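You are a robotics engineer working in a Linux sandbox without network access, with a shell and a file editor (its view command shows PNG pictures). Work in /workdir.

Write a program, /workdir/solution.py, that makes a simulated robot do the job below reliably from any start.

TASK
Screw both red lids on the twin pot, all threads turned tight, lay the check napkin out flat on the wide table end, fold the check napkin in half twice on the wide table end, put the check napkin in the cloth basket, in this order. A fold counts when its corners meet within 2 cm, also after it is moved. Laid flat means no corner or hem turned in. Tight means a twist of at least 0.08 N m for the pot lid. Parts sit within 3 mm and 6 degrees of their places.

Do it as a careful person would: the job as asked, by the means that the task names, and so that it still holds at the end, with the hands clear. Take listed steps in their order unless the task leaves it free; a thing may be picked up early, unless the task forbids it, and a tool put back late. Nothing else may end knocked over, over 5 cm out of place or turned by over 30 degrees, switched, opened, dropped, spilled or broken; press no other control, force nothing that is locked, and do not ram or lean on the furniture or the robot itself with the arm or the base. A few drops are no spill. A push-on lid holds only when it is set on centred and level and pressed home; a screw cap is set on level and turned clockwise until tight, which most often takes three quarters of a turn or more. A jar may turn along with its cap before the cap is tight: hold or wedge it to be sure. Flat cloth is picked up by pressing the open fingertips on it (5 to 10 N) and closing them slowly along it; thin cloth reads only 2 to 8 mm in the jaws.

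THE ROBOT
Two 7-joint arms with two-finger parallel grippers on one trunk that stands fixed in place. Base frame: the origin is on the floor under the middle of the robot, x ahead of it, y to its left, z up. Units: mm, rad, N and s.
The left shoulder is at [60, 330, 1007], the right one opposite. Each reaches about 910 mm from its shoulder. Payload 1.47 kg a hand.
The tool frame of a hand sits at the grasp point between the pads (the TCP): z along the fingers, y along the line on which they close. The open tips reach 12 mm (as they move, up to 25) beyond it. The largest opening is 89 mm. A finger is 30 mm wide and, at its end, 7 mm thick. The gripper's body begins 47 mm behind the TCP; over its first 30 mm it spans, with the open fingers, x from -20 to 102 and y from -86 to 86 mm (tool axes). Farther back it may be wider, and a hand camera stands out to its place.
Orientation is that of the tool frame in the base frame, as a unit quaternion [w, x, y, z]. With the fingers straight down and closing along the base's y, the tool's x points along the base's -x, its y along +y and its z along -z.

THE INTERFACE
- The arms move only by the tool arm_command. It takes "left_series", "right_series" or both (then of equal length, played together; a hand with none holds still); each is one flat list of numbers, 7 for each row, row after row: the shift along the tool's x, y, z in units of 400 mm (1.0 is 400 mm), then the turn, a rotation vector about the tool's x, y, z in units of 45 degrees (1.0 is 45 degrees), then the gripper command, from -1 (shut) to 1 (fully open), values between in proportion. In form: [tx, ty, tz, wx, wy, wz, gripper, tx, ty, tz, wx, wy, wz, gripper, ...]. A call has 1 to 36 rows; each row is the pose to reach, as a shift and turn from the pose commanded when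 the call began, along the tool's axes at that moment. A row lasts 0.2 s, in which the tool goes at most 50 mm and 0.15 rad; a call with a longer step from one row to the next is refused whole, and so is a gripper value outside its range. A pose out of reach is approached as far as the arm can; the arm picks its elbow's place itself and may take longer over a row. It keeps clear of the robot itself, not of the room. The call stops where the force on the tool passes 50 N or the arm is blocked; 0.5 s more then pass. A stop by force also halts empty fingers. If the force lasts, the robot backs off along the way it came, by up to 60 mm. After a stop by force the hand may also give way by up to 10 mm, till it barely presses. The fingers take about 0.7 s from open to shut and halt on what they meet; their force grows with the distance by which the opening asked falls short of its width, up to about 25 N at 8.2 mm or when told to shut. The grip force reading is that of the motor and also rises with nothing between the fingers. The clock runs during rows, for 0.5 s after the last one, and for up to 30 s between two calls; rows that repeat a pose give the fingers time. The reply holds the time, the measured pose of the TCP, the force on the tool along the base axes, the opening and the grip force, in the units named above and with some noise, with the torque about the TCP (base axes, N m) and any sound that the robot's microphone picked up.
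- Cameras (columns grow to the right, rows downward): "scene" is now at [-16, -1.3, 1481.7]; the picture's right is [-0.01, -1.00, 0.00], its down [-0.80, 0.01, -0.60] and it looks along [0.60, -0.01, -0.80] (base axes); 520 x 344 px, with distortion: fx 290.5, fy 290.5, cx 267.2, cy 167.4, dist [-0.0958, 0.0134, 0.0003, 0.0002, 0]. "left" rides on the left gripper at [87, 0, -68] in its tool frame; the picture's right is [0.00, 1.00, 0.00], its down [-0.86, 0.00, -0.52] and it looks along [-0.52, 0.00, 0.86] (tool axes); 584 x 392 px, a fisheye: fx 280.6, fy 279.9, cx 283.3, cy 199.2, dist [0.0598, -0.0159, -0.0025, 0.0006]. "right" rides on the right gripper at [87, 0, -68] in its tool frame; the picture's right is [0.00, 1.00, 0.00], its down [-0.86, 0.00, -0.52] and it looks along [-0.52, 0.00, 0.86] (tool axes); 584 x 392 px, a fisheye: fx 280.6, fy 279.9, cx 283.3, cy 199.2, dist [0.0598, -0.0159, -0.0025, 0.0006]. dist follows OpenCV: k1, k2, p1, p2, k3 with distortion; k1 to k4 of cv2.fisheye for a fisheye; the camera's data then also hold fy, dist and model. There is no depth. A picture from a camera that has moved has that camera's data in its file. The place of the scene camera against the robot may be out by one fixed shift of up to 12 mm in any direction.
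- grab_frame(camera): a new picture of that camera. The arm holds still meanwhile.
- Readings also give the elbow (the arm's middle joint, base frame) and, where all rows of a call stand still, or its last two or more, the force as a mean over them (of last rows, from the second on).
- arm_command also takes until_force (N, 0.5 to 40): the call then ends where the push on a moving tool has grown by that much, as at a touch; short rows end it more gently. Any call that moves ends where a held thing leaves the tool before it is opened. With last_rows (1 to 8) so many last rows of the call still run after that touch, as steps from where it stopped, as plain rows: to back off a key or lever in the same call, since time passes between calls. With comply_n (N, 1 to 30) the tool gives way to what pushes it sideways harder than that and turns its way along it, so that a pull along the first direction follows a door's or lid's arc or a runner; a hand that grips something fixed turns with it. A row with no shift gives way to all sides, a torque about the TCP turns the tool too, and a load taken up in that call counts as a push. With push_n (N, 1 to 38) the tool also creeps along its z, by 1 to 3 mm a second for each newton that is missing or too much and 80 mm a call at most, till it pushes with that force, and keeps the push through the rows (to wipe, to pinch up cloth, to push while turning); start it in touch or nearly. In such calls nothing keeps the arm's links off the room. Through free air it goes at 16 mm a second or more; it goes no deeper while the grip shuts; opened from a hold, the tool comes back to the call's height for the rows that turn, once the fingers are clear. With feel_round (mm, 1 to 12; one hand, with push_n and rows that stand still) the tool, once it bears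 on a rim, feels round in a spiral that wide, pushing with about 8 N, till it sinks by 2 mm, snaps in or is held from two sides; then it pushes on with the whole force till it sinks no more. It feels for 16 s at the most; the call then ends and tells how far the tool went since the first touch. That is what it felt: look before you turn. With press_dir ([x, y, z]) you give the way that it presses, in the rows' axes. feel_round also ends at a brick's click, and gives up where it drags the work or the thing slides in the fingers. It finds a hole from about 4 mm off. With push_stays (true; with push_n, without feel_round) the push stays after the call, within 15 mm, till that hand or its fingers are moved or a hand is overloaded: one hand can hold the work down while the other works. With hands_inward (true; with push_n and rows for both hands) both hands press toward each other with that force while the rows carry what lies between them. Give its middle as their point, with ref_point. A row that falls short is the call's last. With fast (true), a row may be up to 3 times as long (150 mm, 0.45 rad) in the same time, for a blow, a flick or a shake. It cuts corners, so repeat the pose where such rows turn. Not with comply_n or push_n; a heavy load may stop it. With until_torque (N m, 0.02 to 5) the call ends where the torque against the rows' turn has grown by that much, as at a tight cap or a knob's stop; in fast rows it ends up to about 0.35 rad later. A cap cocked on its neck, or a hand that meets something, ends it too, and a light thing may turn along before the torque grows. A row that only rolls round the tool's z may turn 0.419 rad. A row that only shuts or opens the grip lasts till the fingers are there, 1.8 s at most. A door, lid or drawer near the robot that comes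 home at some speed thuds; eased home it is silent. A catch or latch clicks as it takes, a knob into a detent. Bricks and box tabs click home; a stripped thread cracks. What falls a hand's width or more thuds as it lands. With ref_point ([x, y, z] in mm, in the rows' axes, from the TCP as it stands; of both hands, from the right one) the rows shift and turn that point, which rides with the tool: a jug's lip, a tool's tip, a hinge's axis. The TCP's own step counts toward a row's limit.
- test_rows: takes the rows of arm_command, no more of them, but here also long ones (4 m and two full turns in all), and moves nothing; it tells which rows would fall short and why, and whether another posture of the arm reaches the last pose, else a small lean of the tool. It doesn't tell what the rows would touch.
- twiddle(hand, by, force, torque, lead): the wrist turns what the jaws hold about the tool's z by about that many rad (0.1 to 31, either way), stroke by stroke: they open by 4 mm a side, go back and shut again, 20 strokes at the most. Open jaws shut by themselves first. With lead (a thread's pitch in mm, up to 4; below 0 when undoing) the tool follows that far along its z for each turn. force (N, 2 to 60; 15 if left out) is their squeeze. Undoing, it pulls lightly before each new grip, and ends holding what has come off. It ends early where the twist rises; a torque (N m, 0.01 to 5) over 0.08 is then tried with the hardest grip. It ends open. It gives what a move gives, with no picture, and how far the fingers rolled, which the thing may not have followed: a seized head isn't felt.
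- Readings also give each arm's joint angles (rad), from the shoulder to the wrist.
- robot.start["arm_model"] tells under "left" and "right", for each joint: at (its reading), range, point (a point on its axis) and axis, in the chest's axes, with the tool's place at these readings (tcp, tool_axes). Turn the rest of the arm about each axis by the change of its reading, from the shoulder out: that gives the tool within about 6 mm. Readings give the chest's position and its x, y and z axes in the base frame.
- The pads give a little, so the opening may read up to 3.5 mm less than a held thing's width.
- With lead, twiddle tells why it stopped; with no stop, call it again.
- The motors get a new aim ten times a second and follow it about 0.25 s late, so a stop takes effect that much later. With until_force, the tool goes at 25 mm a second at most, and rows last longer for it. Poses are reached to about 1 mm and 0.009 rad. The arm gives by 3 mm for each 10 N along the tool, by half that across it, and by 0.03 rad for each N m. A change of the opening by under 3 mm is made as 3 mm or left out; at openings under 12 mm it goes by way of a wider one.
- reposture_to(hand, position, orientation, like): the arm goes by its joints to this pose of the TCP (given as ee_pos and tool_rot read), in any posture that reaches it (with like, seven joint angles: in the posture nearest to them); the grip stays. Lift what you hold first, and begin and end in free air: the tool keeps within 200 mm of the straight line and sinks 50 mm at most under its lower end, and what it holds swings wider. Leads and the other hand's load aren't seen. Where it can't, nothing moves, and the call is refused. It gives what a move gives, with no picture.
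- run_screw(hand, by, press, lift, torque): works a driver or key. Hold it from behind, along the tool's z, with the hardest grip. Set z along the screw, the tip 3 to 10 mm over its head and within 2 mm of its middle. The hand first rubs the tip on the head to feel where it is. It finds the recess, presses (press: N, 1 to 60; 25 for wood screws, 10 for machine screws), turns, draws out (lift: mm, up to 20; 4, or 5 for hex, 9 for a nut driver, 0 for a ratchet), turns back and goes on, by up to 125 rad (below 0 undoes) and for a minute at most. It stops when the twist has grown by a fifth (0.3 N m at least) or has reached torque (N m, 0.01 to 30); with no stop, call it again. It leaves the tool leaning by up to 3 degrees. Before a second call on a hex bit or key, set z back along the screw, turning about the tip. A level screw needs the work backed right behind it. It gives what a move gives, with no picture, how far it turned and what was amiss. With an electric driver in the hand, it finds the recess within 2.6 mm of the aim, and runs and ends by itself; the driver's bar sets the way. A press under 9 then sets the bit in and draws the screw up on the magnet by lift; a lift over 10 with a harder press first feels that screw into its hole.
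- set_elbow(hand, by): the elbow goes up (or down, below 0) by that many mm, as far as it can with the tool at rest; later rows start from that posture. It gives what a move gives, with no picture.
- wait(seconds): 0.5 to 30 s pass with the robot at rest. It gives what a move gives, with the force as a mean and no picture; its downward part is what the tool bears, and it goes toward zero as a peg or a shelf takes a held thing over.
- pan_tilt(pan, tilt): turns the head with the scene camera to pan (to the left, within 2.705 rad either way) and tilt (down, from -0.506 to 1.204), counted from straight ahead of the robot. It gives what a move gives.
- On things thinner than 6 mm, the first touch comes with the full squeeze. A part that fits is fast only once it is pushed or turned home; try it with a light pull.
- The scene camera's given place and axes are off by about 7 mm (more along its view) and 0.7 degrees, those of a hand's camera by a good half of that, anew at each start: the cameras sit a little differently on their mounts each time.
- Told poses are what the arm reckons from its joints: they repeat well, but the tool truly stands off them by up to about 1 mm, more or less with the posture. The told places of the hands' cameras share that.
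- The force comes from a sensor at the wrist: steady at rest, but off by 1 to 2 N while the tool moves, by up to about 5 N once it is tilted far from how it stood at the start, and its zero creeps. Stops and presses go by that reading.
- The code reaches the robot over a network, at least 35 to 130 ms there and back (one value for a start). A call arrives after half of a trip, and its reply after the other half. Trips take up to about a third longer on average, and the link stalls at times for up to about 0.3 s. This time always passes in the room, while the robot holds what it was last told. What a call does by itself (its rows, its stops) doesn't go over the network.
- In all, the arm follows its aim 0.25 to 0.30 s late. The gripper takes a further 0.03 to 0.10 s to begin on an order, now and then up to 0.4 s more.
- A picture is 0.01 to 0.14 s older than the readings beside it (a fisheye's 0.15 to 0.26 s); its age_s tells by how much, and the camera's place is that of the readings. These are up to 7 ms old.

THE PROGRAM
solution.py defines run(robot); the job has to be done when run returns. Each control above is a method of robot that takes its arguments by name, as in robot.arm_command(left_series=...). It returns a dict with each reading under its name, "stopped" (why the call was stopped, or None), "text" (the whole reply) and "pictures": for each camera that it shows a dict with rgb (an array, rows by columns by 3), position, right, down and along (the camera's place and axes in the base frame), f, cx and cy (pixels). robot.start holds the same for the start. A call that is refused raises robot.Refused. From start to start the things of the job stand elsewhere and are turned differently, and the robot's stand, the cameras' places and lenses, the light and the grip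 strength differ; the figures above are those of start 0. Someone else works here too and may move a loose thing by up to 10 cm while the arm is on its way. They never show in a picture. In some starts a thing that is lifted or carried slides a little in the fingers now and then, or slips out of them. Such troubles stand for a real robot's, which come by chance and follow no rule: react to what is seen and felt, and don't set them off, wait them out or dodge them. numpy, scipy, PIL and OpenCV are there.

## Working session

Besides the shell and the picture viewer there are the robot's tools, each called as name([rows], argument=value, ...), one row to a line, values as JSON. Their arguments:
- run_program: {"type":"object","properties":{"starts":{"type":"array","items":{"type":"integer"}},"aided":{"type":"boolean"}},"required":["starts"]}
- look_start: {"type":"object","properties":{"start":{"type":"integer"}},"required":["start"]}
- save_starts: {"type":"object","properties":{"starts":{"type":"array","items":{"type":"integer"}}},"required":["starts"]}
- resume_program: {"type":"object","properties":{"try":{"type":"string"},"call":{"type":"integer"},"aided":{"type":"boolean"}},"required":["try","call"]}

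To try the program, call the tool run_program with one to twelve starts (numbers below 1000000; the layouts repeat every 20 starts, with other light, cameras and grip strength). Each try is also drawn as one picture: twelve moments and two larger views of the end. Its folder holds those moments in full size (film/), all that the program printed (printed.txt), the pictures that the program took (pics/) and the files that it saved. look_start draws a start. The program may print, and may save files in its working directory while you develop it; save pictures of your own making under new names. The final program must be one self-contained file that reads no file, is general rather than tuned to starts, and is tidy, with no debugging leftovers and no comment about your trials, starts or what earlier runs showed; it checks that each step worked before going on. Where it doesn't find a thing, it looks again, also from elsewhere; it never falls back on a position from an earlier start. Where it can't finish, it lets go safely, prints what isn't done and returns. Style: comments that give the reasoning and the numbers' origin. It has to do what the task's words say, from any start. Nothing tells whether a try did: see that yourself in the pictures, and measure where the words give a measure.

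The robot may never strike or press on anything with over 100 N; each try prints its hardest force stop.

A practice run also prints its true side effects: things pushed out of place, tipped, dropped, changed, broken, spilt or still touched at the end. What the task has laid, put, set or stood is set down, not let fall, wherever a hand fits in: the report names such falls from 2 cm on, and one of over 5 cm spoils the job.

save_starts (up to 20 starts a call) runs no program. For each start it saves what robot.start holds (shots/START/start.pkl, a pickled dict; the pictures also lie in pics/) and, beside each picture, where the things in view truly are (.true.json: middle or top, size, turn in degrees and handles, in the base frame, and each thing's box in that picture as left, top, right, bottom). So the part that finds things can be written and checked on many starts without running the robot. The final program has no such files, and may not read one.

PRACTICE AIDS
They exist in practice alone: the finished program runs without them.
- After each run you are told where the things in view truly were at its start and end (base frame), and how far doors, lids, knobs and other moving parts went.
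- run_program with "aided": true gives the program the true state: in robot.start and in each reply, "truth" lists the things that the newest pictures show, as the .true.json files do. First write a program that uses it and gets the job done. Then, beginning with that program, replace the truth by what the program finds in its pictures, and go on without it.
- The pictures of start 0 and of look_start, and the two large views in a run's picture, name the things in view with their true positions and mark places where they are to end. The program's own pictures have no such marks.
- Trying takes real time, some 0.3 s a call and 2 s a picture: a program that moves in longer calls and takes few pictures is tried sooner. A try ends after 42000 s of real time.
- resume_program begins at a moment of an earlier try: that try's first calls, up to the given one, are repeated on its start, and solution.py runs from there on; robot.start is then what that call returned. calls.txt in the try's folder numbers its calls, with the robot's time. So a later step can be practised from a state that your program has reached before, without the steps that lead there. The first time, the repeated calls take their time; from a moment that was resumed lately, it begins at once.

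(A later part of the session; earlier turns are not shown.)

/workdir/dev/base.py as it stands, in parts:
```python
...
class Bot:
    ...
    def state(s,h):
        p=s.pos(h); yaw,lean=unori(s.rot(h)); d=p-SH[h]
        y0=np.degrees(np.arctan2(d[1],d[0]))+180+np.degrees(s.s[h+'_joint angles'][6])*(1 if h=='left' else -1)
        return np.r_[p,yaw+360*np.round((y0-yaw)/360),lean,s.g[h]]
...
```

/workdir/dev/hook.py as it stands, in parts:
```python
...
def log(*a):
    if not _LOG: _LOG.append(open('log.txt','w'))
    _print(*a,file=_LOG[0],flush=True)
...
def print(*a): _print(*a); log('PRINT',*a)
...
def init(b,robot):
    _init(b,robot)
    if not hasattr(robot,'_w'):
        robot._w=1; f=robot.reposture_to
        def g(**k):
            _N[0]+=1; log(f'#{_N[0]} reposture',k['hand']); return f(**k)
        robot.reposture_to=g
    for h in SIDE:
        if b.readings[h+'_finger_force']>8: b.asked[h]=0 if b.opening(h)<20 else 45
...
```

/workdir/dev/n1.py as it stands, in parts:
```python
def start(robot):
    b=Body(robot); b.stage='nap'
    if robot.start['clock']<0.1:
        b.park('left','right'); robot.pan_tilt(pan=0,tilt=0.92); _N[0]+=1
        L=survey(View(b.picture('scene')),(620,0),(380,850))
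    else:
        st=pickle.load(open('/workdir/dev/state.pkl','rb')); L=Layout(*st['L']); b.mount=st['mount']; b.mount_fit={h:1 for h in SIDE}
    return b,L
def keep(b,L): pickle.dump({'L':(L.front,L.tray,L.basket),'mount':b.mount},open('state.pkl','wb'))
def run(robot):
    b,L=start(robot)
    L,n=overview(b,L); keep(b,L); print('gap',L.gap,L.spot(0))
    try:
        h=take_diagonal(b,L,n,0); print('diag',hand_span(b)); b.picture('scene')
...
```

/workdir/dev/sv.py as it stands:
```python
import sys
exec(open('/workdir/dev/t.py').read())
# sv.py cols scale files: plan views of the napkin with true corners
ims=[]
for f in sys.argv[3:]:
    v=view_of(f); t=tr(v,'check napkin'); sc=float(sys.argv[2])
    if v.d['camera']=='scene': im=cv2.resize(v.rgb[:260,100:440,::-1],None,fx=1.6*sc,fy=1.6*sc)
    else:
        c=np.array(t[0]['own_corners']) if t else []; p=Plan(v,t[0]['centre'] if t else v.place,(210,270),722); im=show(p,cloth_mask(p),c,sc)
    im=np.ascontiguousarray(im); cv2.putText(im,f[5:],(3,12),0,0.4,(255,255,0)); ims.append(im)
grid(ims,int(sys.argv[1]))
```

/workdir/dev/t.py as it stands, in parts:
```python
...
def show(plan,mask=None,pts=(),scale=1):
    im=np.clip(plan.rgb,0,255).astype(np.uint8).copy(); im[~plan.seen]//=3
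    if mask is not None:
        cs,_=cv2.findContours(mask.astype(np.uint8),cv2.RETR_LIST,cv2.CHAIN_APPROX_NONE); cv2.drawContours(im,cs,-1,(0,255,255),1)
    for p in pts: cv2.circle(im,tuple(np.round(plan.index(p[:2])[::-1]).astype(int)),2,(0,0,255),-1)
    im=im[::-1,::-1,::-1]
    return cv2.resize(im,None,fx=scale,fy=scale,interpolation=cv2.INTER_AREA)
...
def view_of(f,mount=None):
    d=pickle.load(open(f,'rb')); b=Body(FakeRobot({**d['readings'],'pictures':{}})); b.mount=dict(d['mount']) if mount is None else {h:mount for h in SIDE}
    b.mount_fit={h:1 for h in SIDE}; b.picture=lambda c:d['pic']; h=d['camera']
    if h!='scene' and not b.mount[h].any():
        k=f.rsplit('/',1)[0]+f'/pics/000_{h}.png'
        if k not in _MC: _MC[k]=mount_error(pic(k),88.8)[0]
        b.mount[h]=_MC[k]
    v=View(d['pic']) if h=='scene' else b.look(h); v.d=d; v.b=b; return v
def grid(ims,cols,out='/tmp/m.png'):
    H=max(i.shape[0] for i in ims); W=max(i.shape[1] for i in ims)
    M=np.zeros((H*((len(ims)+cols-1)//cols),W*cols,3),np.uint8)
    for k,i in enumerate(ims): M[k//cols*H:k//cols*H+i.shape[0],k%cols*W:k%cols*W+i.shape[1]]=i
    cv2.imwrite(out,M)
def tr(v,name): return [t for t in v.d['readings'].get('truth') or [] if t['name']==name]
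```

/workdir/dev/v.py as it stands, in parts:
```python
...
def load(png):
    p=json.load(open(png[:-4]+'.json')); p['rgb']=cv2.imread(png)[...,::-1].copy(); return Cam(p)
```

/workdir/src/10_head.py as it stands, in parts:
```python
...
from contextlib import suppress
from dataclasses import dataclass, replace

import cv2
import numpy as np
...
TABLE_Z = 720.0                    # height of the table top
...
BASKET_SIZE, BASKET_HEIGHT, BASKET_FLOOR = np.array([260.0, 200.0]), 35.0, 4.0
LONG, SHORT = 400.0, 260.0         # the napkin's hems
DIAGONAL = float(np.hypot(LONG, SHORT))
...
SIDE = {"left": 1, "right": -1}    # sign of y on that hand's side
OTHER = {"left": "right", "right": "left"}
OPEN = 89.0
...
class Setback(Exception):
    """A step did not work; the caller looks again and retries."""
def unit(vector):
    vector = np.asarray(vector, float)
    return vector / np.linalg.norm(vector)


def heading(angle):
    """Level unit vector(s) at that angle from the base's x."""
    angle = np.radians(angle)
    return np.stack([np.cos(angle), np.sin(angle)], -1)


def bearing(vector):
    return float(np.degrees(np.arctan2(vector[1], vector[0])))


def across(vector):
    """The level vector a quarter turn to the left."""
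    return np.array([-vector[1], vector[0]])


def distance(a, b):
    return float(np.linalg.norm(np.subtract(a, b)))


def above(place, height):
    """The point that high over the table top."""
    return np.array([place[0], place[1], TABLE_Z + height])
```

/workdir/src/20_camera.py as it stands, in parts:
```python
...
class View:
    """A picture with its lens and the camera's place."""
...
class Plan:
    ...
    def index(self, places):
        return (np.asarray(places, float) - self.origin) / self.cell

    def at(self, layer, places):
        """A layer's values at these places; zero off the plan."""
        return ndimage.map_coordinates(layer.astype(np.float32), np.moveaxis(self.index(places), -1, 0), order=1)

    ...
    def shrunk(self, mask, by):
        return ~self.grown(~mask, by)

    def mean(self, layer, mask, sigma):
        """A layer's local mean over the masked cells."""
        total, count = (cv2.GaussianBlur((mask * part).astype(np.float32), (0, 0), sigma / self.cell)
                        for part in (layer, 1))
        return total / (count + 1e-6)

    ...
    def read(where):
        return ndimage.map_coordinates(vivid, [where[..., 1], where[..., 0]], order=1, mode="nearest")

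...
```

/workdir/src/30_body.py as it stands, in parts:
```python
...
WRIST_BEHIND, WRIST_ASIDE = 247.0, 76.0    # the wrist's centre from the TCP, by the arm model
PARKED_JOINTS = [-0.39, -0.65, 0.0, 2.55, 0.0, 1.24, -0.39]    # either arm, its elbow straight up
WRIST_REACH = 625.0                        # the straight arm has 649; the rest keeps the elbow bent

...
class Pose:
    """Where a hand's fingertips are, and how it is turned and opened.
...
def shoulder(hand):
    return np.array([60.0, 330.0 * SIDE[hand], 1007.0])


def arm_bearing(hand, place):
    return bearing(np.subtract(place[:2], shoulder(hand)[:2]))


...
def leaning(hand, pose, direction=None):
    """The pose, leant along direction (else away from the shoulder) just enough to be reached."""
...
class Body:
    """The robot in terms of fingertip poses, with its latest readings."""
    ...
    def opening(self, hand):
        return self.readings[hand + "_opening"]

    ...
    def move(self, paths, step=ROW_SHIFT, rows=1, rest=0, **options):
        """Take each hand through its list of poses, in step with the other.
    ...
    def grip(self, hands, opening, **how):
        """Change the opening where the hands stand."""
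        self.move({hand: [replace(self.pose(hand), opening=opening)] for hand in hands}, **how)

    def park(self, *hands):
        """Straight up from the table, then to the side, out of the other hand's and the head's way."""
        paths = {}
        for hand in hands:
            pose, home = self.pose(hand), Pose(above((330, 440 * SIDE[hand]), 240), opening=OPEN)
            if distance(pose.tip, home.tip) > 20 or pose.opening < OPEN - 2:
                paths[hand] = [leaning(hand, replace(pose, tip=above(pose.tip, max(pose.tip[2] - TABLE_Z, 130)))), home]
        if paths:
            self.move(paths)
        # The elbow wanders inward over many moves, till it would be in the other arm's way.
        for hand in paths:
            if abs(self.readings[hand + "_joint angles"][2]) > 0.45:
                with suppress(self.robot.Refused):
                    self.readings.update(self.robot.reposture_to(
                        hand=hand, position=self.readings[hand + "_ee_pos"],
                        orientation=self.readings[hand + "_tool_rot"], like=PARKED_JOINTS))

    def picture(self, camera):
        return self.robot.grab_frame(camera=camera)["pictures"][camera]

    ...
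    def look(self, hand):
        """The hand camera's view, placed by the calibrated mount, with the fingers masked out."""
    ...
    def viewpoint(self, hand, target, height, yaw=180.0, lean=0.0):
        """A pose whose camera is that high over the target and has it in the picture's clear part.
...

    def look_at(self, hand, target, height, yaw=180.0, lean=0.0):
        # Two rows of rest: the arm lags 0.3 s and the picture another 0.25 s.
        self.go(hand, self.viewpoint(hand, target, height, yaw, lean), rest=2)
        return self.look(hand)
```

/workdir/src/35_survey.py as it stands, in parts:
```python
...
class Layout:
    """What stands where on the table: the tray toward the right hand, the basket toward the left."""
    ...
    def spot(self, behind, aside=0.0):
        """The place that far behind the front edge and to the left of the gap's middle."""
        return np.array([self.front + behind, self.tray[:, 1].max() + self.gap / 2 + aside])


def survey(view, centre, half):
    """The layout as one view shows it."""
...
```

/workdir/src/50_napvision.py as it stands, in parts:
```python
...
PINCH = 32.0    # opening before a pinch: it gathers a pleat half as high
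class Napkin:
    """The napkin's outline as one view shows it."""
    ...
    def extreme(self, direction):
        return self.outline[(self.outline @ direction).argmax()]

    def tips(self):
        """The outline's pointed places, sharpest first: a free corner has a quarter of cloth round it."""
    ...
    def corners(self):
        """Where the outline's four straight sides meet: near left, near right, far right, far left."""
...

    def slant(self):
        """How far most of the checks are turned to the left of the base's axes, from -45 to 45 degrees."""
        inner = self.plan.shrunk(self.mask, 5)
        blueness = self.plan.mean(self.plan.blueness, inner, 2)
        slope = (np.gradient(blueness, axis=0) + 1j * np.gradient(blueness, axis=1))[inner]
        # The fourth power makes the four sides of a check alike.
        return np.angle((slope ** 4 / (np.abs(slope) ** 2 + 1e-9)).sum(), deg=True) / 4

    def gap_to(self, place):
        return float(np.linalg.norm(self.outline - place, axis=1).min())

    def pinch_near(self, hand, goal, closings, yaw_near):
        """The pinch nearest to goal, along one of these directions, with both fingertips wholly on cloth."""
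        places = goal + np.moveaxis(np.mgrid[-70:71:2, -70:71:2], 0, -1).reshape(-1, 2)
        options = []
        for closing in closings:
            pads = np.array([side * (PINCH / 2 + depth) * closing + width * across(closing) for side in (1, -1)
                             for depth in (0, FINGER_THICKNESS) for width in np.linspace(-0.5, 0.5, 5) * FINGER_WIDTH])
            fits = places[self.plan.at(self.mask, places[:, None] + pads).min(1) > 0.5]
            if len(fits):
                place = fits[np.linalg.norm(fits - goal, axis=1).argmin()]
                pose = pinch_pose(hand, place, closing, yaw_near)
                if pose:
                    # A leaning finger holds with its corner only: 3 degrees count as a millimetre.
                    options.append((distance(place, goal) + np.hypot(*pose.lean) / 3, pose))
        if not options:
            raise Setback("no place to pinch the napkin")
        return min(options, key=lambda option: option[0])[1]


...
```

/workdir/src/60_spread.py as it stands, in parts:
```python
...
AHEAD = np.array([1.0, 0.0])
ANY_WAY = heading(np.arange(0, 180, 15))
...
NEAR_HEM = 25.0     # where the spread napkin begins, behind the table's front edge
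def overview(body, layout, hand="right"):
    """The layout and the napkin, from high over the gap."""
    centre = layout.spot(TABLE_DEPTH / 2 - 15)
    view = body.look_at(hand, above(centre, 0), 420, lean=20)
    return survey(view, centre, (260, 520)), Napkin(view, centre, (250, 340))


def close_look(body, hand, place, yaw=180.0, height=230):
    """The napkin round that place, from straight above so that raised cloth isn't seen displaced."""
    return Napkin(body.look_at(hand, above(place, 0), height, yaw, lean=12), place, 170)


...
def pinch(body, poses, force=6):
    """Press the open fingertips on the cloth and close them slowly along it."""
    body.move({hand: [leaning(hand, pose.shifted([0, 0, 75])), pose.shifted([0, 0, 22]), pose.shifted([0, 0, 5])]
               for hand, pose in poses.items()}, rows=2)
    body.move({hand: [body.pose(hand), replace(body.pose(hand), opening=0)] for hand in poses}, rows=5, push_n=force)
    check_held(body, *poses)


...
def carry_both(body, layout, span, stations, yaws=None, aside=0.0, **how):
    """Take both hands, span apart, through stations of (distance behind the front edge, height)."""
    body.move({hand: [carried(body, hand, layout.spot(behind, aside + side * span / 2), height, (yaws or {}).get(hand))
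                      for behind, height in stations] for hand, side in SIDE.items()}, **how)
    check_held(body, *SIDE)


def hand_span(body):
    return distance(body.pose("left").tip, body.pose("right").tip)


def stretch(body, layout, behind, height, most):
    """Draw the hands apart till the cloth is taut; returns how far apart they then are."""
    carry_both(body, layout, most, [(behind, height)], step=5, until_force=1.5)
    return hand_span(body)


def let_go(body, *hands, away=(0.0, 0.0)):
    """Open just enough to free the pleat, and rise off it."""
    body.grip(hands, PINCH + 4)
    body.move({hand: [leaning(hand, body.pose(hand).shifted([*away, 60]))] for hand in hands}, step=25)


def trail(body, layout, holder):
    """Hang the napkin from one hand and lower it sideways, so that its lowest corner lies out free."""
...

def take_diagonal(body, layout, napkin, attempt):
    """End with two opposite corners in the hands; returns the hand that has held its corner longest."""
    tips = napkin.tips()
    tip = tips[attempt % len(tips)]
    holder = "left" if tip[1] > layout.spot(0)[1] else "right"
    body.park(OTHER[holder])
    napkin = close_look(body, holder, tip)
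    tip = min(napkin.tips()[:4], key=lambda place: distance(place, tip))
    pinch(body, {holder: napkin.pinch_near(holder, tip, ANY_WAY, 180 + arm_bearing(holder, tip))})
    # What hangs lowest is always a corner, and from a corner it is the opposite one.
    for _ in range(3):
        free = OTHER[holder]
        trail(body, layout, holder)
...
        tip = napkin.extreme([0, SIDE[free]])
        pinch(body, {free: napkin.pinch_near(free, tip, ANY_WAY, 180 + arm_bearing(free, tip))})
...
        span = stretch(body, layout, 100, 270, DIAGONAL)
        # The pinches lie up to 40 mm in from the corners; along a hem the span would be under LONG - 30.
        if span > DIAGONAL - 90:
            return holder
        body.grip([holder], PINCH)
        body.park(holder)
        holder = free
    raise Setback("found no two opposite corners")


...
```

View /tmp/m.png

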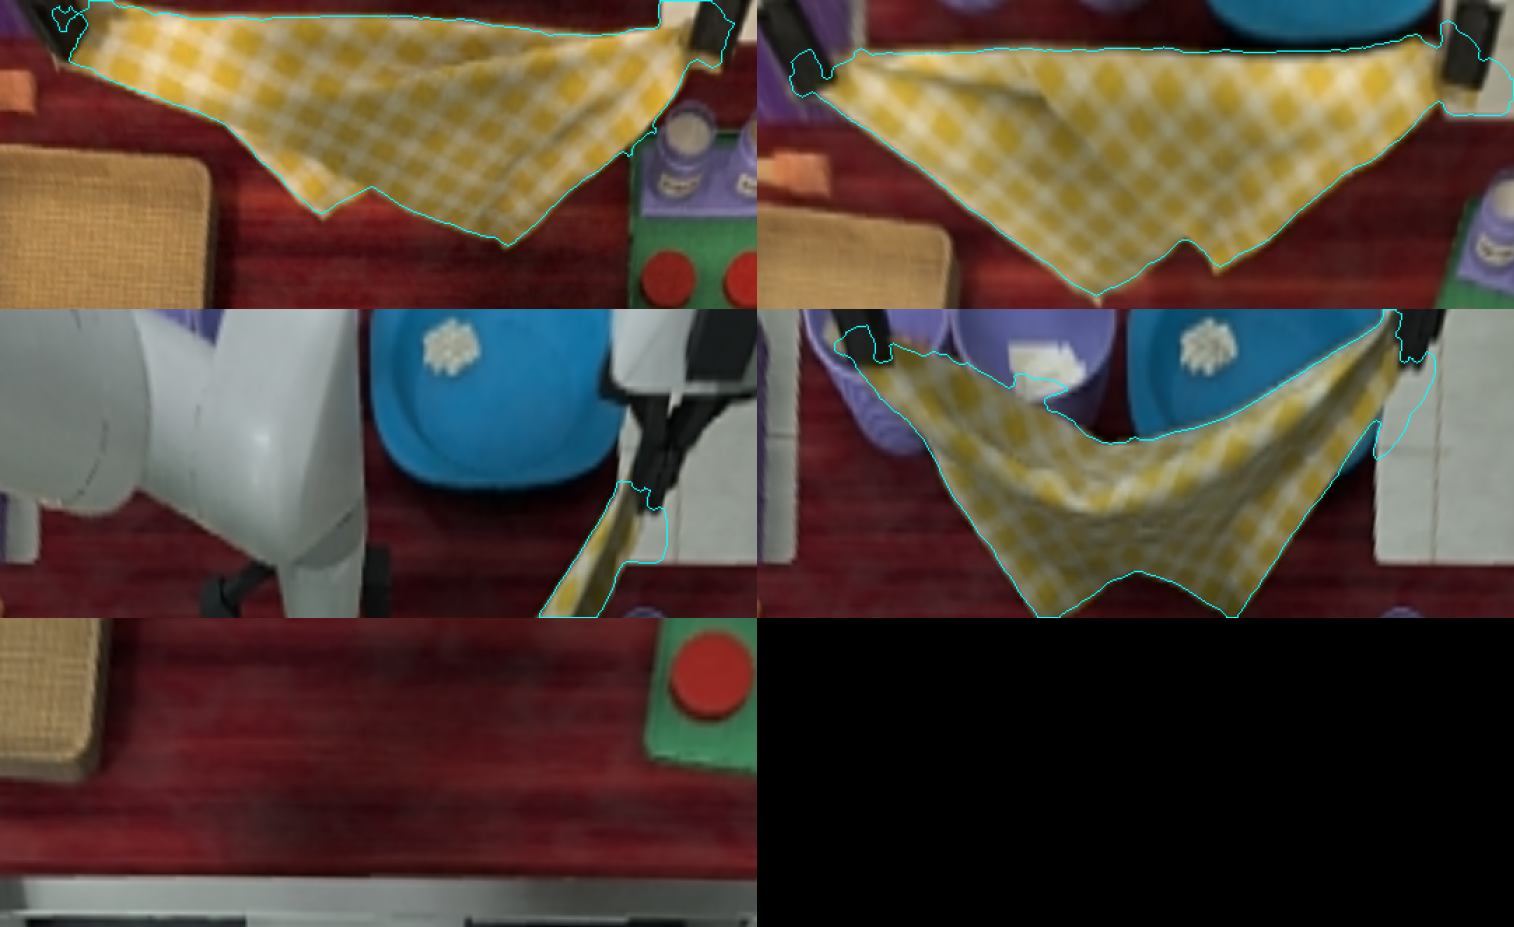

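```bash
cd /workdir && cat > /tmp/a.py <<'E'
exec(open('/workdir/dev/t.py').read())
ims=[]
for f in ('014_start5/v024_left','014_start9/v024_left','014_start5/v034_right','014_start9/v034_right'):
    v=view_of(f'runs/{f}.pkl'); n=Napkin(v,tr(v,'check napkin')[0]['centre'],(170,250)); p=n.plan
    inner=p.shrunk(n.mask,3); b=p.mean(p.blueness,inner,1.5)
    s=np.gradient(b,axis=0)+1j*np.gradient(b,axis=1); q=s**4/(np.abs(s)**2+1e-9); w=np.abs(s)**2
    o=(p.mean(q.real,inner,10)+1j*p.mean(q.imag,inner,10))/(p.mean(w,inner,10)+1e-9)
    hsv=np.dstack([(np.angle(o,deg=True)%360)/2,np.full(o.shape,255),np.clip(np.abs(o)*400,0,255)*n.mask]).astype(np.uint8)
    ims+=[show(p,n.mask,n.tips()[:5],0.8),cv2.resize(cv2.cvtColor(hsv,cv2.COLOR_HSV2BGR)[::-1,::-1],None,fx=.8,fy=.8)]
grid(ims,4)
E
python3 /tmp/a.py
```

```text
(no output)
```

View /tmp/m.png

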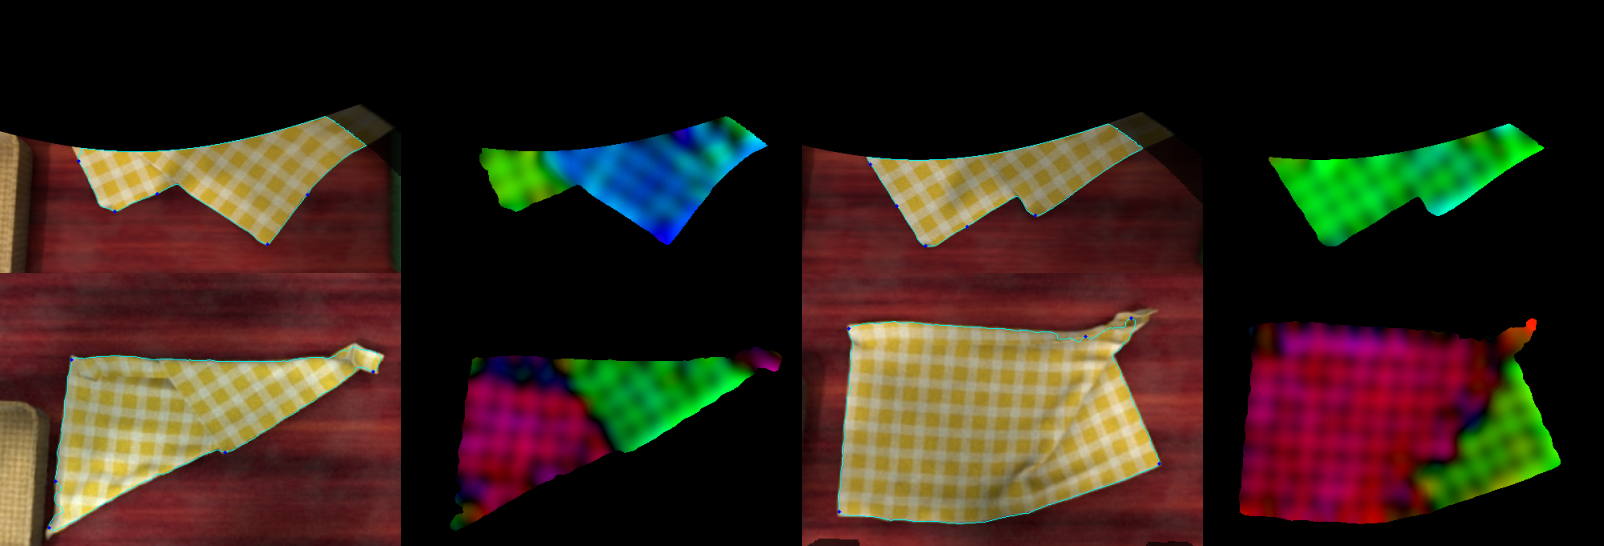

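```bash
cd /workdir && python3 - <<'E'
s=open('src/50_napvision.py').read()
i=s.index('    def slant('); j=s.index('    def gap_to(')
s=s[:i]+'''    def aligned(self, direction):
        """A layer that is 1 where the checks run along and across that direction, -1 where aslant."""
        plan, inner = self.plan, self.plan.shrunk(self.mask, 3)
        slopes = np.gradient(plan.mean(plan.blueness, inner, 1.5))
        # Four times the angle makes the four sides of a check alike.
        agreement = np.cos(4 * (np.arctan2(slopes[1], slopes[0]) - np.radians(bearing(direction))))
        weight = np.hypot(*slopes) ** 2 * inner
        # A gingham's slopes agree by about a half even where it lies quite flat.
        return self.mask * np.clip(2 * plan.mean(agreement, weight, 10), -1, 1)

    def near_hem(self):
        """The ends, by hand, of a long hem that faces the robot and lies on top; or None.

        Behind such a hem the checks run along it all the way, unlike behind a crease or under a flap."""
        best, tips = (0.45, None), self.tips()[:7]
        for left, right in permutations(tips, 2):
            along = unit(left - right)
            if LONG - 80 < distance(left, right) < LONG + 15 and along[1] > 0.65:
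                strip = np.linspace(right, left, 24)[2:-2] - 24 * across(along)
                # Of two near matches the longer one ends at the real corners.
                score = self.plan.at(self.aligned(along), strip).mean() - abs(distance(left, right) - LONG) / 400
                best = max(best, (score, {"left": left, "right": right}), key=lambda option: option[0])
        return best[1]

'''+s[j:]
s=s.replace("fits = places[self.plan.at(self.mask, places[:, None] + pads).min(1) > 0.5]","fits = places[self.plan.at(cloth, places[:, None] + pads).min(1) > 0.5]")
s=s.replace("        options = []\n","        cloth, options = self.plan.shrunk(self.mask, 2), []\n")
open('src/50_napvision.py','w').write(s)
s=open('src/10_head.py').read().replace('import dataclass, replace\n','import dataclass, replace\nfrom itertools import permutations\n'); open('src/10_head.py','w').write(s)
s=open('src/20_camera.py').read()
s=s.replace('''    def mean(self, layer, mask, sigma):
        """A layer's local mean over the masked cells."""
        total, count = (cv2.GaussianBlur((mask * part).astype(np.float32), (0, 0), sigma / self.cell)
                        for part in (layer, 1))
        return total / (count + 1e-6)''','''    def mean(self, layer, weight, sigma):
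        """A layer's local mean over the masked or weighted cells."""
        total, count = (cv2.GaussianBlur((weight * part).astype(np.float32), (0, 0), sigma / self.cell)
                        for part in (layer, 1))
        return total / (count + 1e-9)''')
open('src/20_camera.py','w').write(s)

s=open('src/30_body.py').read()
i=s.index('    def park('); j=s.index('    def picture(')
s=s[:i]+'''    def way_to(self, hand, goal):
        """Straight up from the table first, then on to the goal."""
        pose = self.pose(hand)
        return [leaning(hand, replace(pose, tip=above(pose.tip, max(pose.tip[2] - TABLE_Z, 110)))), goal]

    def park(self, *hands):
        paths = {hand: self.way_to(hand, parked(hand)) for hand in hands
                 if distance(self.pose(hand).tip, parked(hand).tip) > 20 or self.opening(hand) < OPEN - 2}
        if paths:
            self.move(paths)

    def raise_elbow(self, hand):
        """Over many moves the elbow wanders sideways, till it would be in the other arm's way."""
        offset = np.subtract(self.readings[hand + "_elbow"], shoulder(hand))[:2]
        if abs(offset @ across(heading(arm_bearing(hand, self.pose(hand).tip)))) > 110:
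            with suppress(self.robot.Refused):
                self.readings.update(self.robot.set_elbow(hand=hand, by=150))

'''+s[j:]
s=s.replace('PARKED_JOINTS = [-0.39, -0.65, 0.0, 2.55, 0.0, 1.24, -0.39]    # either arm, its elbow straight up\n','')
s=s.replace('''def arm_bearing(''','''def parked(hand):
    """To the side, out of the other hand's and the head's way."""
    return Pose(above((350, 440 * SIDE[hand]), 240), opening=OPEN)


def arm_bearing(''')
i=s.index('    def look_at(')
s=s[:i]+'''    def look_at(self, hand, target, height, yaw=180.0, lean=0.0, alone=False):
        """A view of the target from a viewpoint; if alone, the other hand parks meanwhile."""
        paths = {hand: self.way_to(hand, self.viewpoint(hand, target, height, yaw, lean))}
        if alone:
            paths[OTHER[hand]] = self.way_to(OTHER[hand], parked(OTHER[hand]))
        # Two rows of rest: the arm lags 0.3 s and the picture another 0.25 s.
        self.move(paths, rest=2)
        view = self.look(hand)
        self.raise_elbow(hand)
        return view
'''
open('src/30_body.py','w').write(s)

s=open('src/60_spread.py').read()
s=s.replace("420, lean=20)","420, lean=20, alone=True)")
i=s.index('def take_diagonal')
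s=s[:i]+'''def take_diagonal(body, layout, tip):
    """From a pinch near that place, end with two opposite corners stretched between the hands."""
    holder = "left" if tip[1] > layout.spot(0)[1] else "right"
    body.park(OTHER[holder])
    napkin = close_look(body, holder, tip)
    tip = min(napkin.tips()[:4], key=lambda place: distance(place, tip))
    pinch(body, {holder: napkin.pinch_near(holder, tip, ANY_WAY, 180 + arm_bearing(holder, tip))})
    # What hangs lowest is always a corner, and from a corner it is the opposite one.
    for _ in range(3):
        free = OTHER[holder]
        trail(body, layout, holder)
        napkin = close_look(body, free, layout.spot(100, 40 * SIDE[free]))
        tip = napkin.extreme([0, SIDE[free]])
        pinch(body, {free: napkin.pinch_near(free, tip, ANY_WAY, 180 + arm_bearing(free, tip))})
        carry_both(body, layout, hand_span(body), [(100, 270)], step=35)
        # The pinches lie up to 40 mm in from the corners; along a hem the span would be under LONG - 20.
        if stretch(body, layout, 100, 270, DIAGONAL) > DIAGONAL - 85:
            return
        body.grip([holder], PINCH)
        body.park(holder)
        holder = free
    raise Setback("found no two opposite corners")


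def lay_diagonal(body, layout):
    """Draw the stretched diagonal over the table's front edge, so that the other corners end up flat."""
    # The right hand keeps inside the gap, off the pot; the left may pass over the low basket.
    span = hand_span(body) - 12
    carry_both(body, layout, span, [(-35, 260), (-35, 120), (200, 80)],
               aside=max(0, (span - layout.gap) / 2 + 45), step=28)
    carry_both(body, layout, min(span, layout.gap - 70), [(225, 15)], step=22)
    let_go(body, *SIDE)


def take_hem(body, layout, napkin, ends, behind):
    """Pinch both ends of a long hem and hang the napkin from it, taut, that far behind the front edge."""
    along = unit(ends["left"] - ends["right"])
    poses = {}
    for hand, end in ends.items():
        # Best is a pleat along the hem; a narrow or distant tip may not allow that.
        square = heading(bearing(across(along)) + np.array([0, -10, 10]))
        for closings in (square, ANY_WAY):
            with suppress(Setback):
                poses[hand] = napkin.pinch_near(hand, end, closings, 180 + 70 * SIDE[hand])
                if distance(poses[hand].tip[:2], end) < 40 and np.hypot(*poses[hand].lean) < 25:
                    break
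    if len(poses) < 2:
        raise Setback("no place to pinch the hem")
    pinch(body, poses)
    # The hands turn as the hem does, so that the cloth isn't twisted.
    yaws = {hand: pose.yaw + 90 - bearing(along) for hand, pose in poses.items()}
    carry_both(body, layout, hand_span(body) - 10, [(130, 170), (behind, SHORT + 15)], yaws, step=35)
    if stretch(body, layout, behind, SHORT + 15, LONG + 10) < LONG - 110:
        raise Setback("the hands don't hold a long hem")


def lay_ahead(body, layout):
    """Draw the hanging napkin over the table's front edge, which smooths it, and set its hem down."""
    far = NEAR_HEM + SHORT - 15
    carry_both(body, layout, hand_span(body) - 8, [(-25, 225), (far - 35, 40), (far, 8)], step=22)
    let_go(body, *SIDE, away=(15, 0))


def lay_back(body, layout):
    """Draw the hanging napkin toward the robot and set its hem down by the front edge."""
    carry_both(body, layout, hand_span(body) - 6, [(270, 215), (110, 50), (NEAR_HEM + 25, 6)], step=22)
    let_go(body, *SIDE)
'''
open('src/60_spread.py','w').write(s)
s=open('dev/hook.py').read()
s=s.replace("f=robot.reposture_to","f=robot.set_elbow").replace("robot.reposture_to=g","robot.set_elbow=g").replace("log(f'#{_N[0]} reposture',k['hand']); return f(**k)","r=f(**k); log(f'#{_N[0]} elbow',k['hand'],b.readings[k['hand']+'_elbow'],r[k['hand']+'_elbow'],r[k['hand']+'_joint angles']); return r")
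s+='''
def start(robot):
    b=Body(robot); b.stage='nap'
    if robot.start['clock']<0.1:
        b.park('left','right'); robot.pan_tilt(pan=0,tilt=0.92); _N[0]+=1
        L=survey(View(b.picture('scene')),(620,0),(380,850))
    else:
        L=Layout(*map(np.array,STATE['L'])); b.mount={h:np.array(m) for h,m in STATE['mount'].items()}; b.mount_fit={h:1 for h in SIDE}
    return b,L
def keep(b,L): pickle.dump({'L':(L.front,L.tray.round(1).tolist(),L.basket.round(1).tolist()),'mount':{h:m.tolist() for h,m in b.mount.items()}},open('state.pkl','wb'))
def report(n):
    c=n.corners(); print('corners',c.round().astype(int).tolist(),'gaps',[round(n.gap_to(q)) for q in c],'area',round(n.area/LONG/SHORT,3))
'''
open('dev/hook.py','w').write(s)
E
cat > dev/rb.sh <<'E'
#!/bin/bash
# rb.sh RUNDIR dev/x.py : build for a resume of that run
cd /workdir; python3 -c "
import pickle,numpy as np; s=pickle.load(open('$1/state.pkl','rb')); print('STATE='+repr({'L':(s['L'][0],np.round(s['L'][1],1).tolist(),np.round(s['L'][2],1).tolist()),'mount':{h:np.array(m).tolist() for h,m in s['mount'].items()}}))" > /tmp/state.py; shift; dev/build.sh dev/hook.py /tmp/state.py "$@"
E
chmod +x dev/rb.sh
cat > dev/lg.sh <<'E'
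#!/bin/bash
# lg.sh RUN [from-line]: compact log
tail -n +${2:-1} /workdir/runs/$1/log.txt | sed 's/ tz[-0-9.]*//g; s/ F\[[^]]*\]//g; s/ j3=[-0-9.]*//g; s/ l\[0,0\]//g; s/ e[0-2]\.[0-9]//g; s/  */ /g' | cut -c1-260
E
chmod +x dev/lg.sh
cat > dev/n2.py <<'E'
def run(robot):
    b,L=start(robot)
    n=Napkin(b.look('right'),L.spot(165),(250,340)); keep(b,L); b.raise_elbow('right')
    ends=n.near_hem(); print(ends)
    take_hem(b,L,n,ends,320); b.picture('scene'); lay_back(b,L)
    L,n=overview(b,L); report(n)
E
dev/rb.sh runs/014_start9 dev/n2.py; cat > /tmp/a.py <<'E'
exec(open('/workdir/dev/t.py').read())
for f in ('014_start5/v034_right','014_start9/v034_right'):
    v=view_of(f'runs/{f}.pkl'); n=Napkin(v,tr(v,'check napkin')[0]['centre'],(250,340)); t=time.time(); print(n.near_hem(),time.time()-t, np.percentile(n.aligned(AHEAD)[n.mask],[10,50,90]))
E
python3 /tmp/a.py; tail -2 runs/014_start9/calls.txt
```

```text
None 0.09051322937011719 [-0.56  0.17  0.62]
None 0.1584312915802002 [-0.1   0.55  0.71]
33 86.2 s arm_command
34 86.3 s grab_frame
```

```bash
cd /workdir && python3 - <<'E'
s=open('src/50_napvision.py').read()
i=s.index('    def aligned('); j=s.index('    def near_hem(')
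s=s[:i]+'''    def aligned(self, direction):
        """A layer that is 1 where the checks run along and across that direction, -1 where aslant."""
        plan, inner = self.plan, self.plan.shrunk(self.mask, 3)
        slopes = np.gradient(plan.mean(plan.blueness, inner, 1.5))
        # Four times the angle makes the four sides of a check alike.
        angle = 4 * (np.arctan2(slopes[1], slopes[0]) - np.radians(bearing(direction)))
        cosine, sine = (plan.mean(part(angle), np.hypot(*slopes) ** 2 * inner, 10) for part in (np.cos, np.sin))
        # On flat cloth the slopes agree by 0.3; where they agree by less, the direction counts less.
        return self.mask * cosine / np.maximum(np.hypot(cosine, sine), 0.2)

'''+s[j:]
open('src/50_napvision.py','w').write(s)
E
cat >> /tmp/a.py <<'E'
    tips=n.tips()[:7]
    for left, right in permutations(tips, 2):
        along = unit(left - right)
        if LONG - 80 < distance(left, right) < LONG + 15 and along[1] > 0.65:
            strip = np.linspace(right, left, 24)[2:-2] - 24 * across(along); print(left,right,distance(left,right),n.plan.at(n.aligned(along), strip).mean())
E
python3 /tmp/a.py
```

```text
None 0.15351581573486328 [-0.73  0.41  0.94]
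[653. 268.] [ 638. -109.] 377.2982904811523 0.013951758
[653. 268.] [666. -73.] 341.2477106150311 0.0
[501. 288.] [666. -73.] 396.92064698123227 0.023882428
{'left': array([531., 306.]), 'right': array([591., -94.])} 0.26962995529174805 [-0.15  0.92  0.99]
[760. 294.] [773. -59.] 353.2392956623031 0.0
[760. 294.] [529.  69.] 322.4686031228467 -0.8403239
[760. 294.] [687. -55.] 356.5529413705628 0.584708
[531. 306.] [591. -94.] 404.4749683231337 0.5331523
[531. 306.] [750.  -2.] 377.9219496139381 -0.895796
[531. 306.] [687. -55.] 393.2645420070312 -0.30434743
```

```bash
cd /workdir && python3 - <<'E'
s=open('src/50_napvision.py').read()
s=s.replace("best, tips = (0.45, None), self.tips()[:7]","best, tips = (0.25, None), self.tips()[:7]")
s=s.replace('''                strip = np.linspace(right, left, 24)[2:-2] - 24 * across(along)
                # Of two near matches the longer one ends at the real corners.
                score = self.plan.at(self.aligned(along), strip).mean() - abs(distance(left, right) - LONG) / 400
''','''                line, out = np.linspace(right, left, 24)[2:-2], across(along)
                # Cloth in front of the line, or a wrong length, speaks against it.
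                score = (self.plan.at(self.aligned(along), line - 24 * out).mean()
                         - 0.5 * self.plan.at(self.mask, line + 35 * out).mean() - abs(distance(left, right) - LONG) / 400)
''')
open('src/50_napvision.py','w').write(s)
E
dev/rb.sh runs/014_start9 dev/n2.py
```

```text
(no output)
```

resume_program(try="014_start9", call=34, aided=true)

```text
start 9: the program ran to its end; ended at 117 s after 12 calls; force stops 0; side effects: none; picture: runs/015_start9/film.png
truly, at the start (base frame, mm): twin pot middle [683.0, -279.0, 759.0], turned -107.0 degrees; pot lid middle [595.0, -206.0, 731.0], turned -107.0 degrees; pot lid middle [569.0, -292.0, 731.0], turned -107.0 degrees; check napkin middle [681.0, 71.0, 739.0], its own corners [[618.0, 124.0, 724.0], [660.0, -10.0, 731.0], [633.0, -40.0, 738.0], [725.0, 144.0, 721.0]], 30% lying open; wide table end top [665.0, 50.0, 720.0], turned 90.0 degrees; cloth basket top [616.0, 481.0, 724.0], turned -97.0 degrees; dish cloth middle [581.0, -551.0, 723.0], its own corners [[644.0, -607.0, 721.0], [645.0, -600.0, 723.0], [642.0, -600.0, 724.0], [639.0, -605.0, 725.0]], 27% lying open; food container middle [760.0, -540.0, 746.0], turned 94.0 degrees
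truly, at the end (base frame, mm): twin pot middle [683.0, -279.0, 759.0], turned -107.0 degrees; pot lid middle [595.0, -206.0, 731.0], turned -107.0 degrees; pot lid middle [569.0, -292.0, 731.0], turned -107.0 degrees; check napkin middle [626.0, 97.0, 722.0], its own corners [[518.0, 303.0, 722.0], [539.0, -103.0, 721.0], [759.0, -112.0, 721.0], [758.0, 297.0, 721.0]], 89% lying open; wide table end top [665.0, 50.0, 720.0], turned 90.0 degrees; cloth basket top [616.0, 481.0, 724.0], turned -97.0 degrees; cloth basket middle [616.0, 481.0, 737.0], turned -97.0 degrees
{'left': array([530., 305.]), 'right': array([591., -93.])}
corners [[512, 305], [514, -104], [761, -111], [760, 297]] gaps [15, 1, 4, 3] area 0.972
```

```bash
cd /workdir && dev/lg.sh 015_start9; tail -3 runs/015_start9/calls.txt; python3 dev/sv.py 2 1.3 runs/015_start9/v00[89]* runs/015_start9/v01*
```

```text
#1 pic right
PRINT {'left': array([530., 305.]), 'right': array([591., -93.])}
#2 t=91.8 L[551,285,4] y269 op31.6 R[608,-67,5] y109 op31.6 | [[526,305,724],[590,-92,729],[773,-81,745],[735,282,731]] top746 o0.74
#3 t=100.0 L[553,285,1] y269 e3.5 op2.0 R[609,-66,1] y109 e3.9 op2.0 {'push_n': 6} | [[542,304,720],[604,-89,722],[807,-61,740],[726,288,731]] top753 o0.7
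#4 t=103.5 L[799,269,269] y260 l[20,0] e5.6 op2.0 R[798,-78,271] y100 l[28,0] e4.3 op2.0 | [[796,292,978],[802,-97,978],[800,-112,764],[805,289,761]] top1004 o0.16
#5 t=105.2 L[799,285,273] y260 l[19,0] e16.0 op2.0 R[799,-94,273] y100 l[27,0] e14.8 op2.0 {'until_force': 1.5} ASKED | [[800,305,982],[803,-113,980],[799,-107,765],[819,292,765]] top1006 o0.12
#6 pic scene
#7 t=109.8 L[528,284,7] y260 op2.0 R[528,-89,7] y100 op2.0 | [[521,302,722],[541,-105,720],[760,-112,721],[758,297,721]] top740 o0.87
#8 t=111.0 L[528,285,6] y260 op36.0 R[528,-89,7] y100 op36.0 | [[518,303,722],[539,-103,721],[759,-112,721],[758,297,721]] top744 o0.89
#9 t=112.2 L[527,285,66] y260 op36.0 R[528,-88,67] y100 op36.0 | [[518,303,722],[539,-103,721],[759,-112,721],[758,297,721]] top744 o0.89
#10 t=116.0 R[588,95,303] y180 l[20,0] op88.7 L[350,440,240] y180 op88.7 | [[518,303,722],[539,-103,721],[759,-112,721],[758,297,721]] top744 o0.89
#11 pic right
#12 elbow right [137.0, -122.9, 1207.0] [163.8, -168.2, 1234.1] [-1.991, -0.548, 2.569, 1.25, 0.072, 1.143, 0.67]
PRINT corners [[512, 305], [514, -104], [761, -111], [760, 297]] gaps [15, 1, 4, 3] area 0.972
44 116.0 s arm_command
45 116.0 s grab_frame
46 117.4 s set_elbowTraceback (most recent call last):
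  File "/workdir/dev/sv.py", line 6, in <module>
    v=view_of(f); t=tr(v,'check napkin'); sc=float(sys.argv[2])
  File "<string>", line 21, in view_of
FileNotFoundError: [Errno 2] No such file or directory: 'runs/015_start9/v00[89]*'
```

View /tmp/m.png

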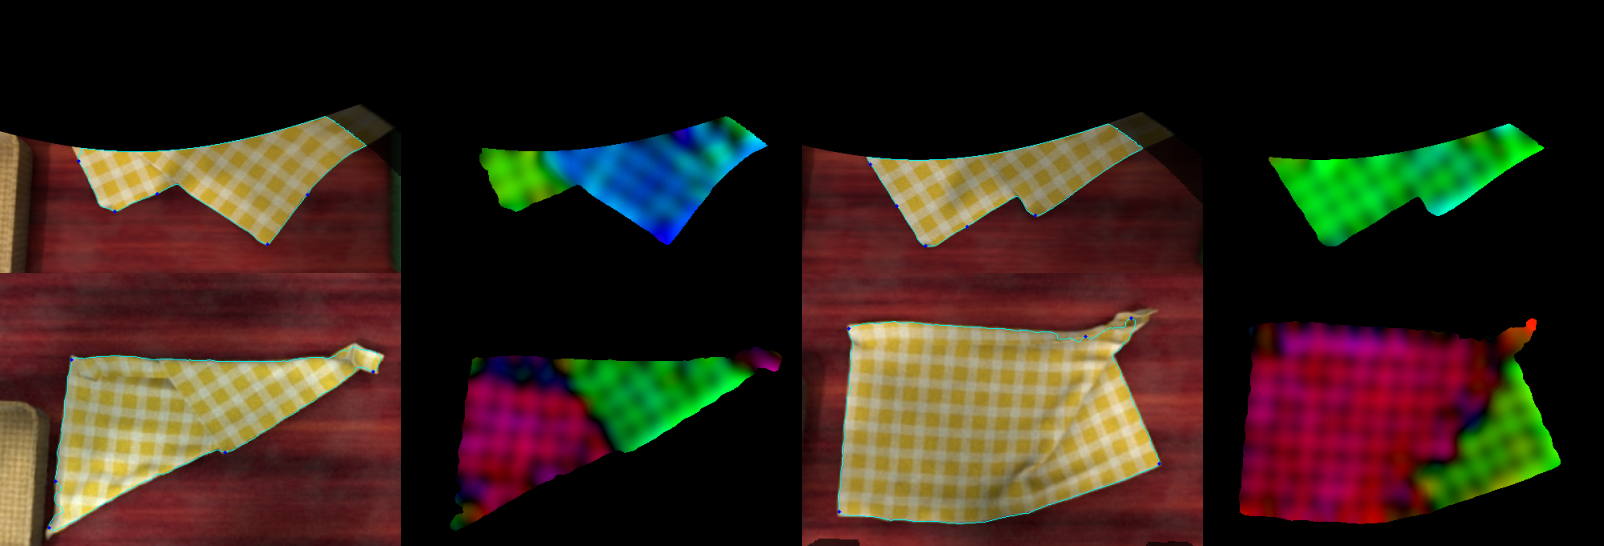

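```bash
cd /workdir && python3 dev/sv.py 2 1.4 runs/015_start9/v006* runs/015_start9/v011*
```

```text
(no output)
```

View /tmp/m.png

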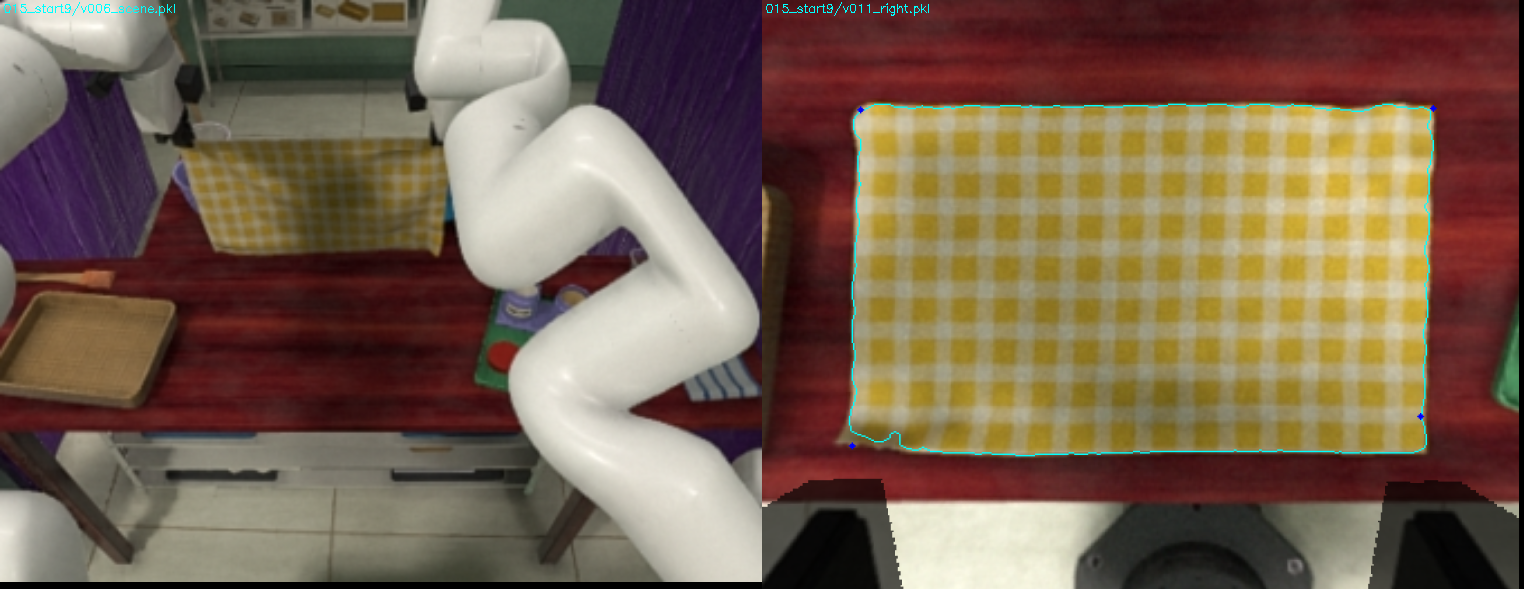

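```bash
cd /workdir && sed -i 's/^LONG, SHORT = 400.0, 260.0 /LONG, SHORT = 410.0, 273.0 /' src/10_head.py && python3 - <<'E'
s=open('src/60_spread.py').read()
s=s.replace("[(270, 215), (110, 50), (NEAR_HEM + 25, 6)], step=22)","[(275, 225), (110, 60), (NEAR_HEM + 30, 24)], step=22)")
s=s.replace("body.grip(hands, PINCH + 4)","body.grip(hands, PINCH + 14)")
open('src/60_spread.py','w').write(s)
E
sed -i "s/ b.picture('scene');//" dev/n2.py; dev/rb.sh runs/014_start9 dev/n2.py
```

```text
(no output)
```

resume_program(try="014_start9", call=34, aided=true)

```text
start 9: the program ran to its end; ended at 117 s after 11 calls; force stops 0; side effects: none; picture: runs/016_start9/film.png
truly, at the start (base frame, mm): twin pot middle [683.0, -279.0, 759.0], turned -107.0 degrees; pot lid middle [595.0, -206.0, 731.0], turned -107.0 degrees; pot lid middle [569.0, -292.0, 731.0], turned -107.0 degrees; check napkin middle [681.0, 71.0, 739.0], its own corners [[618.0, 124.0, 724.0], [660.0, -10.0, 731.0], [633.0, -40.0, 738.0], [725.0, 144.0, 721.0]], 30% lying open; wide table end top [665.0, 50.0, 720.0], turned 90.0 degrees; cloth basket top [616.0, 481.0, 724.0], turned -97.0 degrees; dish cloth middle [581.0, -551.0, 723.0], its own corners [[644.0, -607.0, 721.0], [645.0, -600.0, 723.0], [642.0, -600.0, 724.0], [639.0, -605.0, 725.0]], 27% lying open; food container middle [760.0, -540.0, 746.0], turned 94.0 degrees
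truly, at the end (base frame, mm): twin pot middle [683.0, -279.0, 759.0], turned -107.0 degrees; pot lid middle [595.0, -206.0, 731.0], turned -107.0 degrees; pot lid middle [569.0, -292.0, 731.0], turned -107.0 degrees; check napkin middle [628.0, 93.0, 723.0], its own corners [[531.0, 301.0, 721.0], [526.0, -110.0, 721.0], [761.0, -115.0, 721.0], [761.0, 294.0, 721.0]], 87% lying open; wide table end top [665.0, 50.0, 720.0], turned 90.0 degrees; cloth basket top [616.0, 481.0, 724.0], turned -97.0 degrees; cloth basket middle [616.0, 481.0, 737.0], turned -97.0 degrees
{'left': array([530., 306.]), 'right': array([591., -93.])}
corners [[516, 303], [520, -110], [763, -114], [762, 296]] gaps [10, 6, 4, 2] area 0.897
```

```bash
cd /workdir; dev/lg.sh 016_start9 4; tail -3 runs/016_start9/calls.txt; python3 dev/sv.py 2 1.4 runs/016_start9/v01*
```

```text
#3 t=99.6 L[553,286,1] y269 e3.3 op2.0 R[610,-66,1] y109 l[1,0] e3.9 op2.0 {'push_n': 6} | [[541,305,720],[604,-89,722],[807,-61,740],[727,288,731]] top753 o0.7
#4 t=103.0 L[799,271,283] y260 l[20,0] e5.6 op2.0 R[800,-77,284] y100 l[30,0] e4.0 op2.0 | [[796,292,990],[804,-97,991],[805,-108,777],[811,290,774]] top1017 o0.18
#5 t=104.8 L[798,287,286] y260 l[20,0] e19.1 op2.0 R[799,-93,286] y100 l[27,0] e20.7 op2.0 {'until_force': 1.5} ASKED | [[801,306,993],[801,-112,992],[779,-97,779],[814,294,777]] top1019 o0.12
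#6 t=109.0 L[534,285,24] y260 op2.0 R[534,-92,25] y100 op2.0 | [[529,304,733],[531,-111,731],[761,-115,721],[761,294,721]] top758 o0.86
#7 t=110.6 L[534,285,24] y260 op45.6 R[534,-92,26] y100 op45.6 | [[531,301,721],[526,-110,721],[761,-115,721],[761,294,721]] top747 o0.87
#8 t=111.8 L[534,285,84] y260 op45.6 R[533,-92,85] y100 op45.6 | [[531,301,721],[526,-110,721],[761,-115,721],[761,294,721]] top747 o0.87
#9 t=115.6 R[588,97,303] y180 l[20,0] op88.7 L[350,440,239] y180 op88.7 | [[531,301,721],[526,-110,721],[761,-115,721],[761,294,721]] top747 o0.87
#10 pic right
#11 elbow right [136.9, -122.1, 1205.0] [162.0, -164.0, 1232.1] [-1.962, -0.56, 2.52, 1.244, 0.11, 1.147, 0.644]
PRINT corners [[516, 303], [520, -110], [763, -114], [762, 296]] gaps [10, 6, 4, 2] area 0.897
43 115.6 s arm_command
44 115.7 s grab_frame
45 116.9 s set_elbow
```

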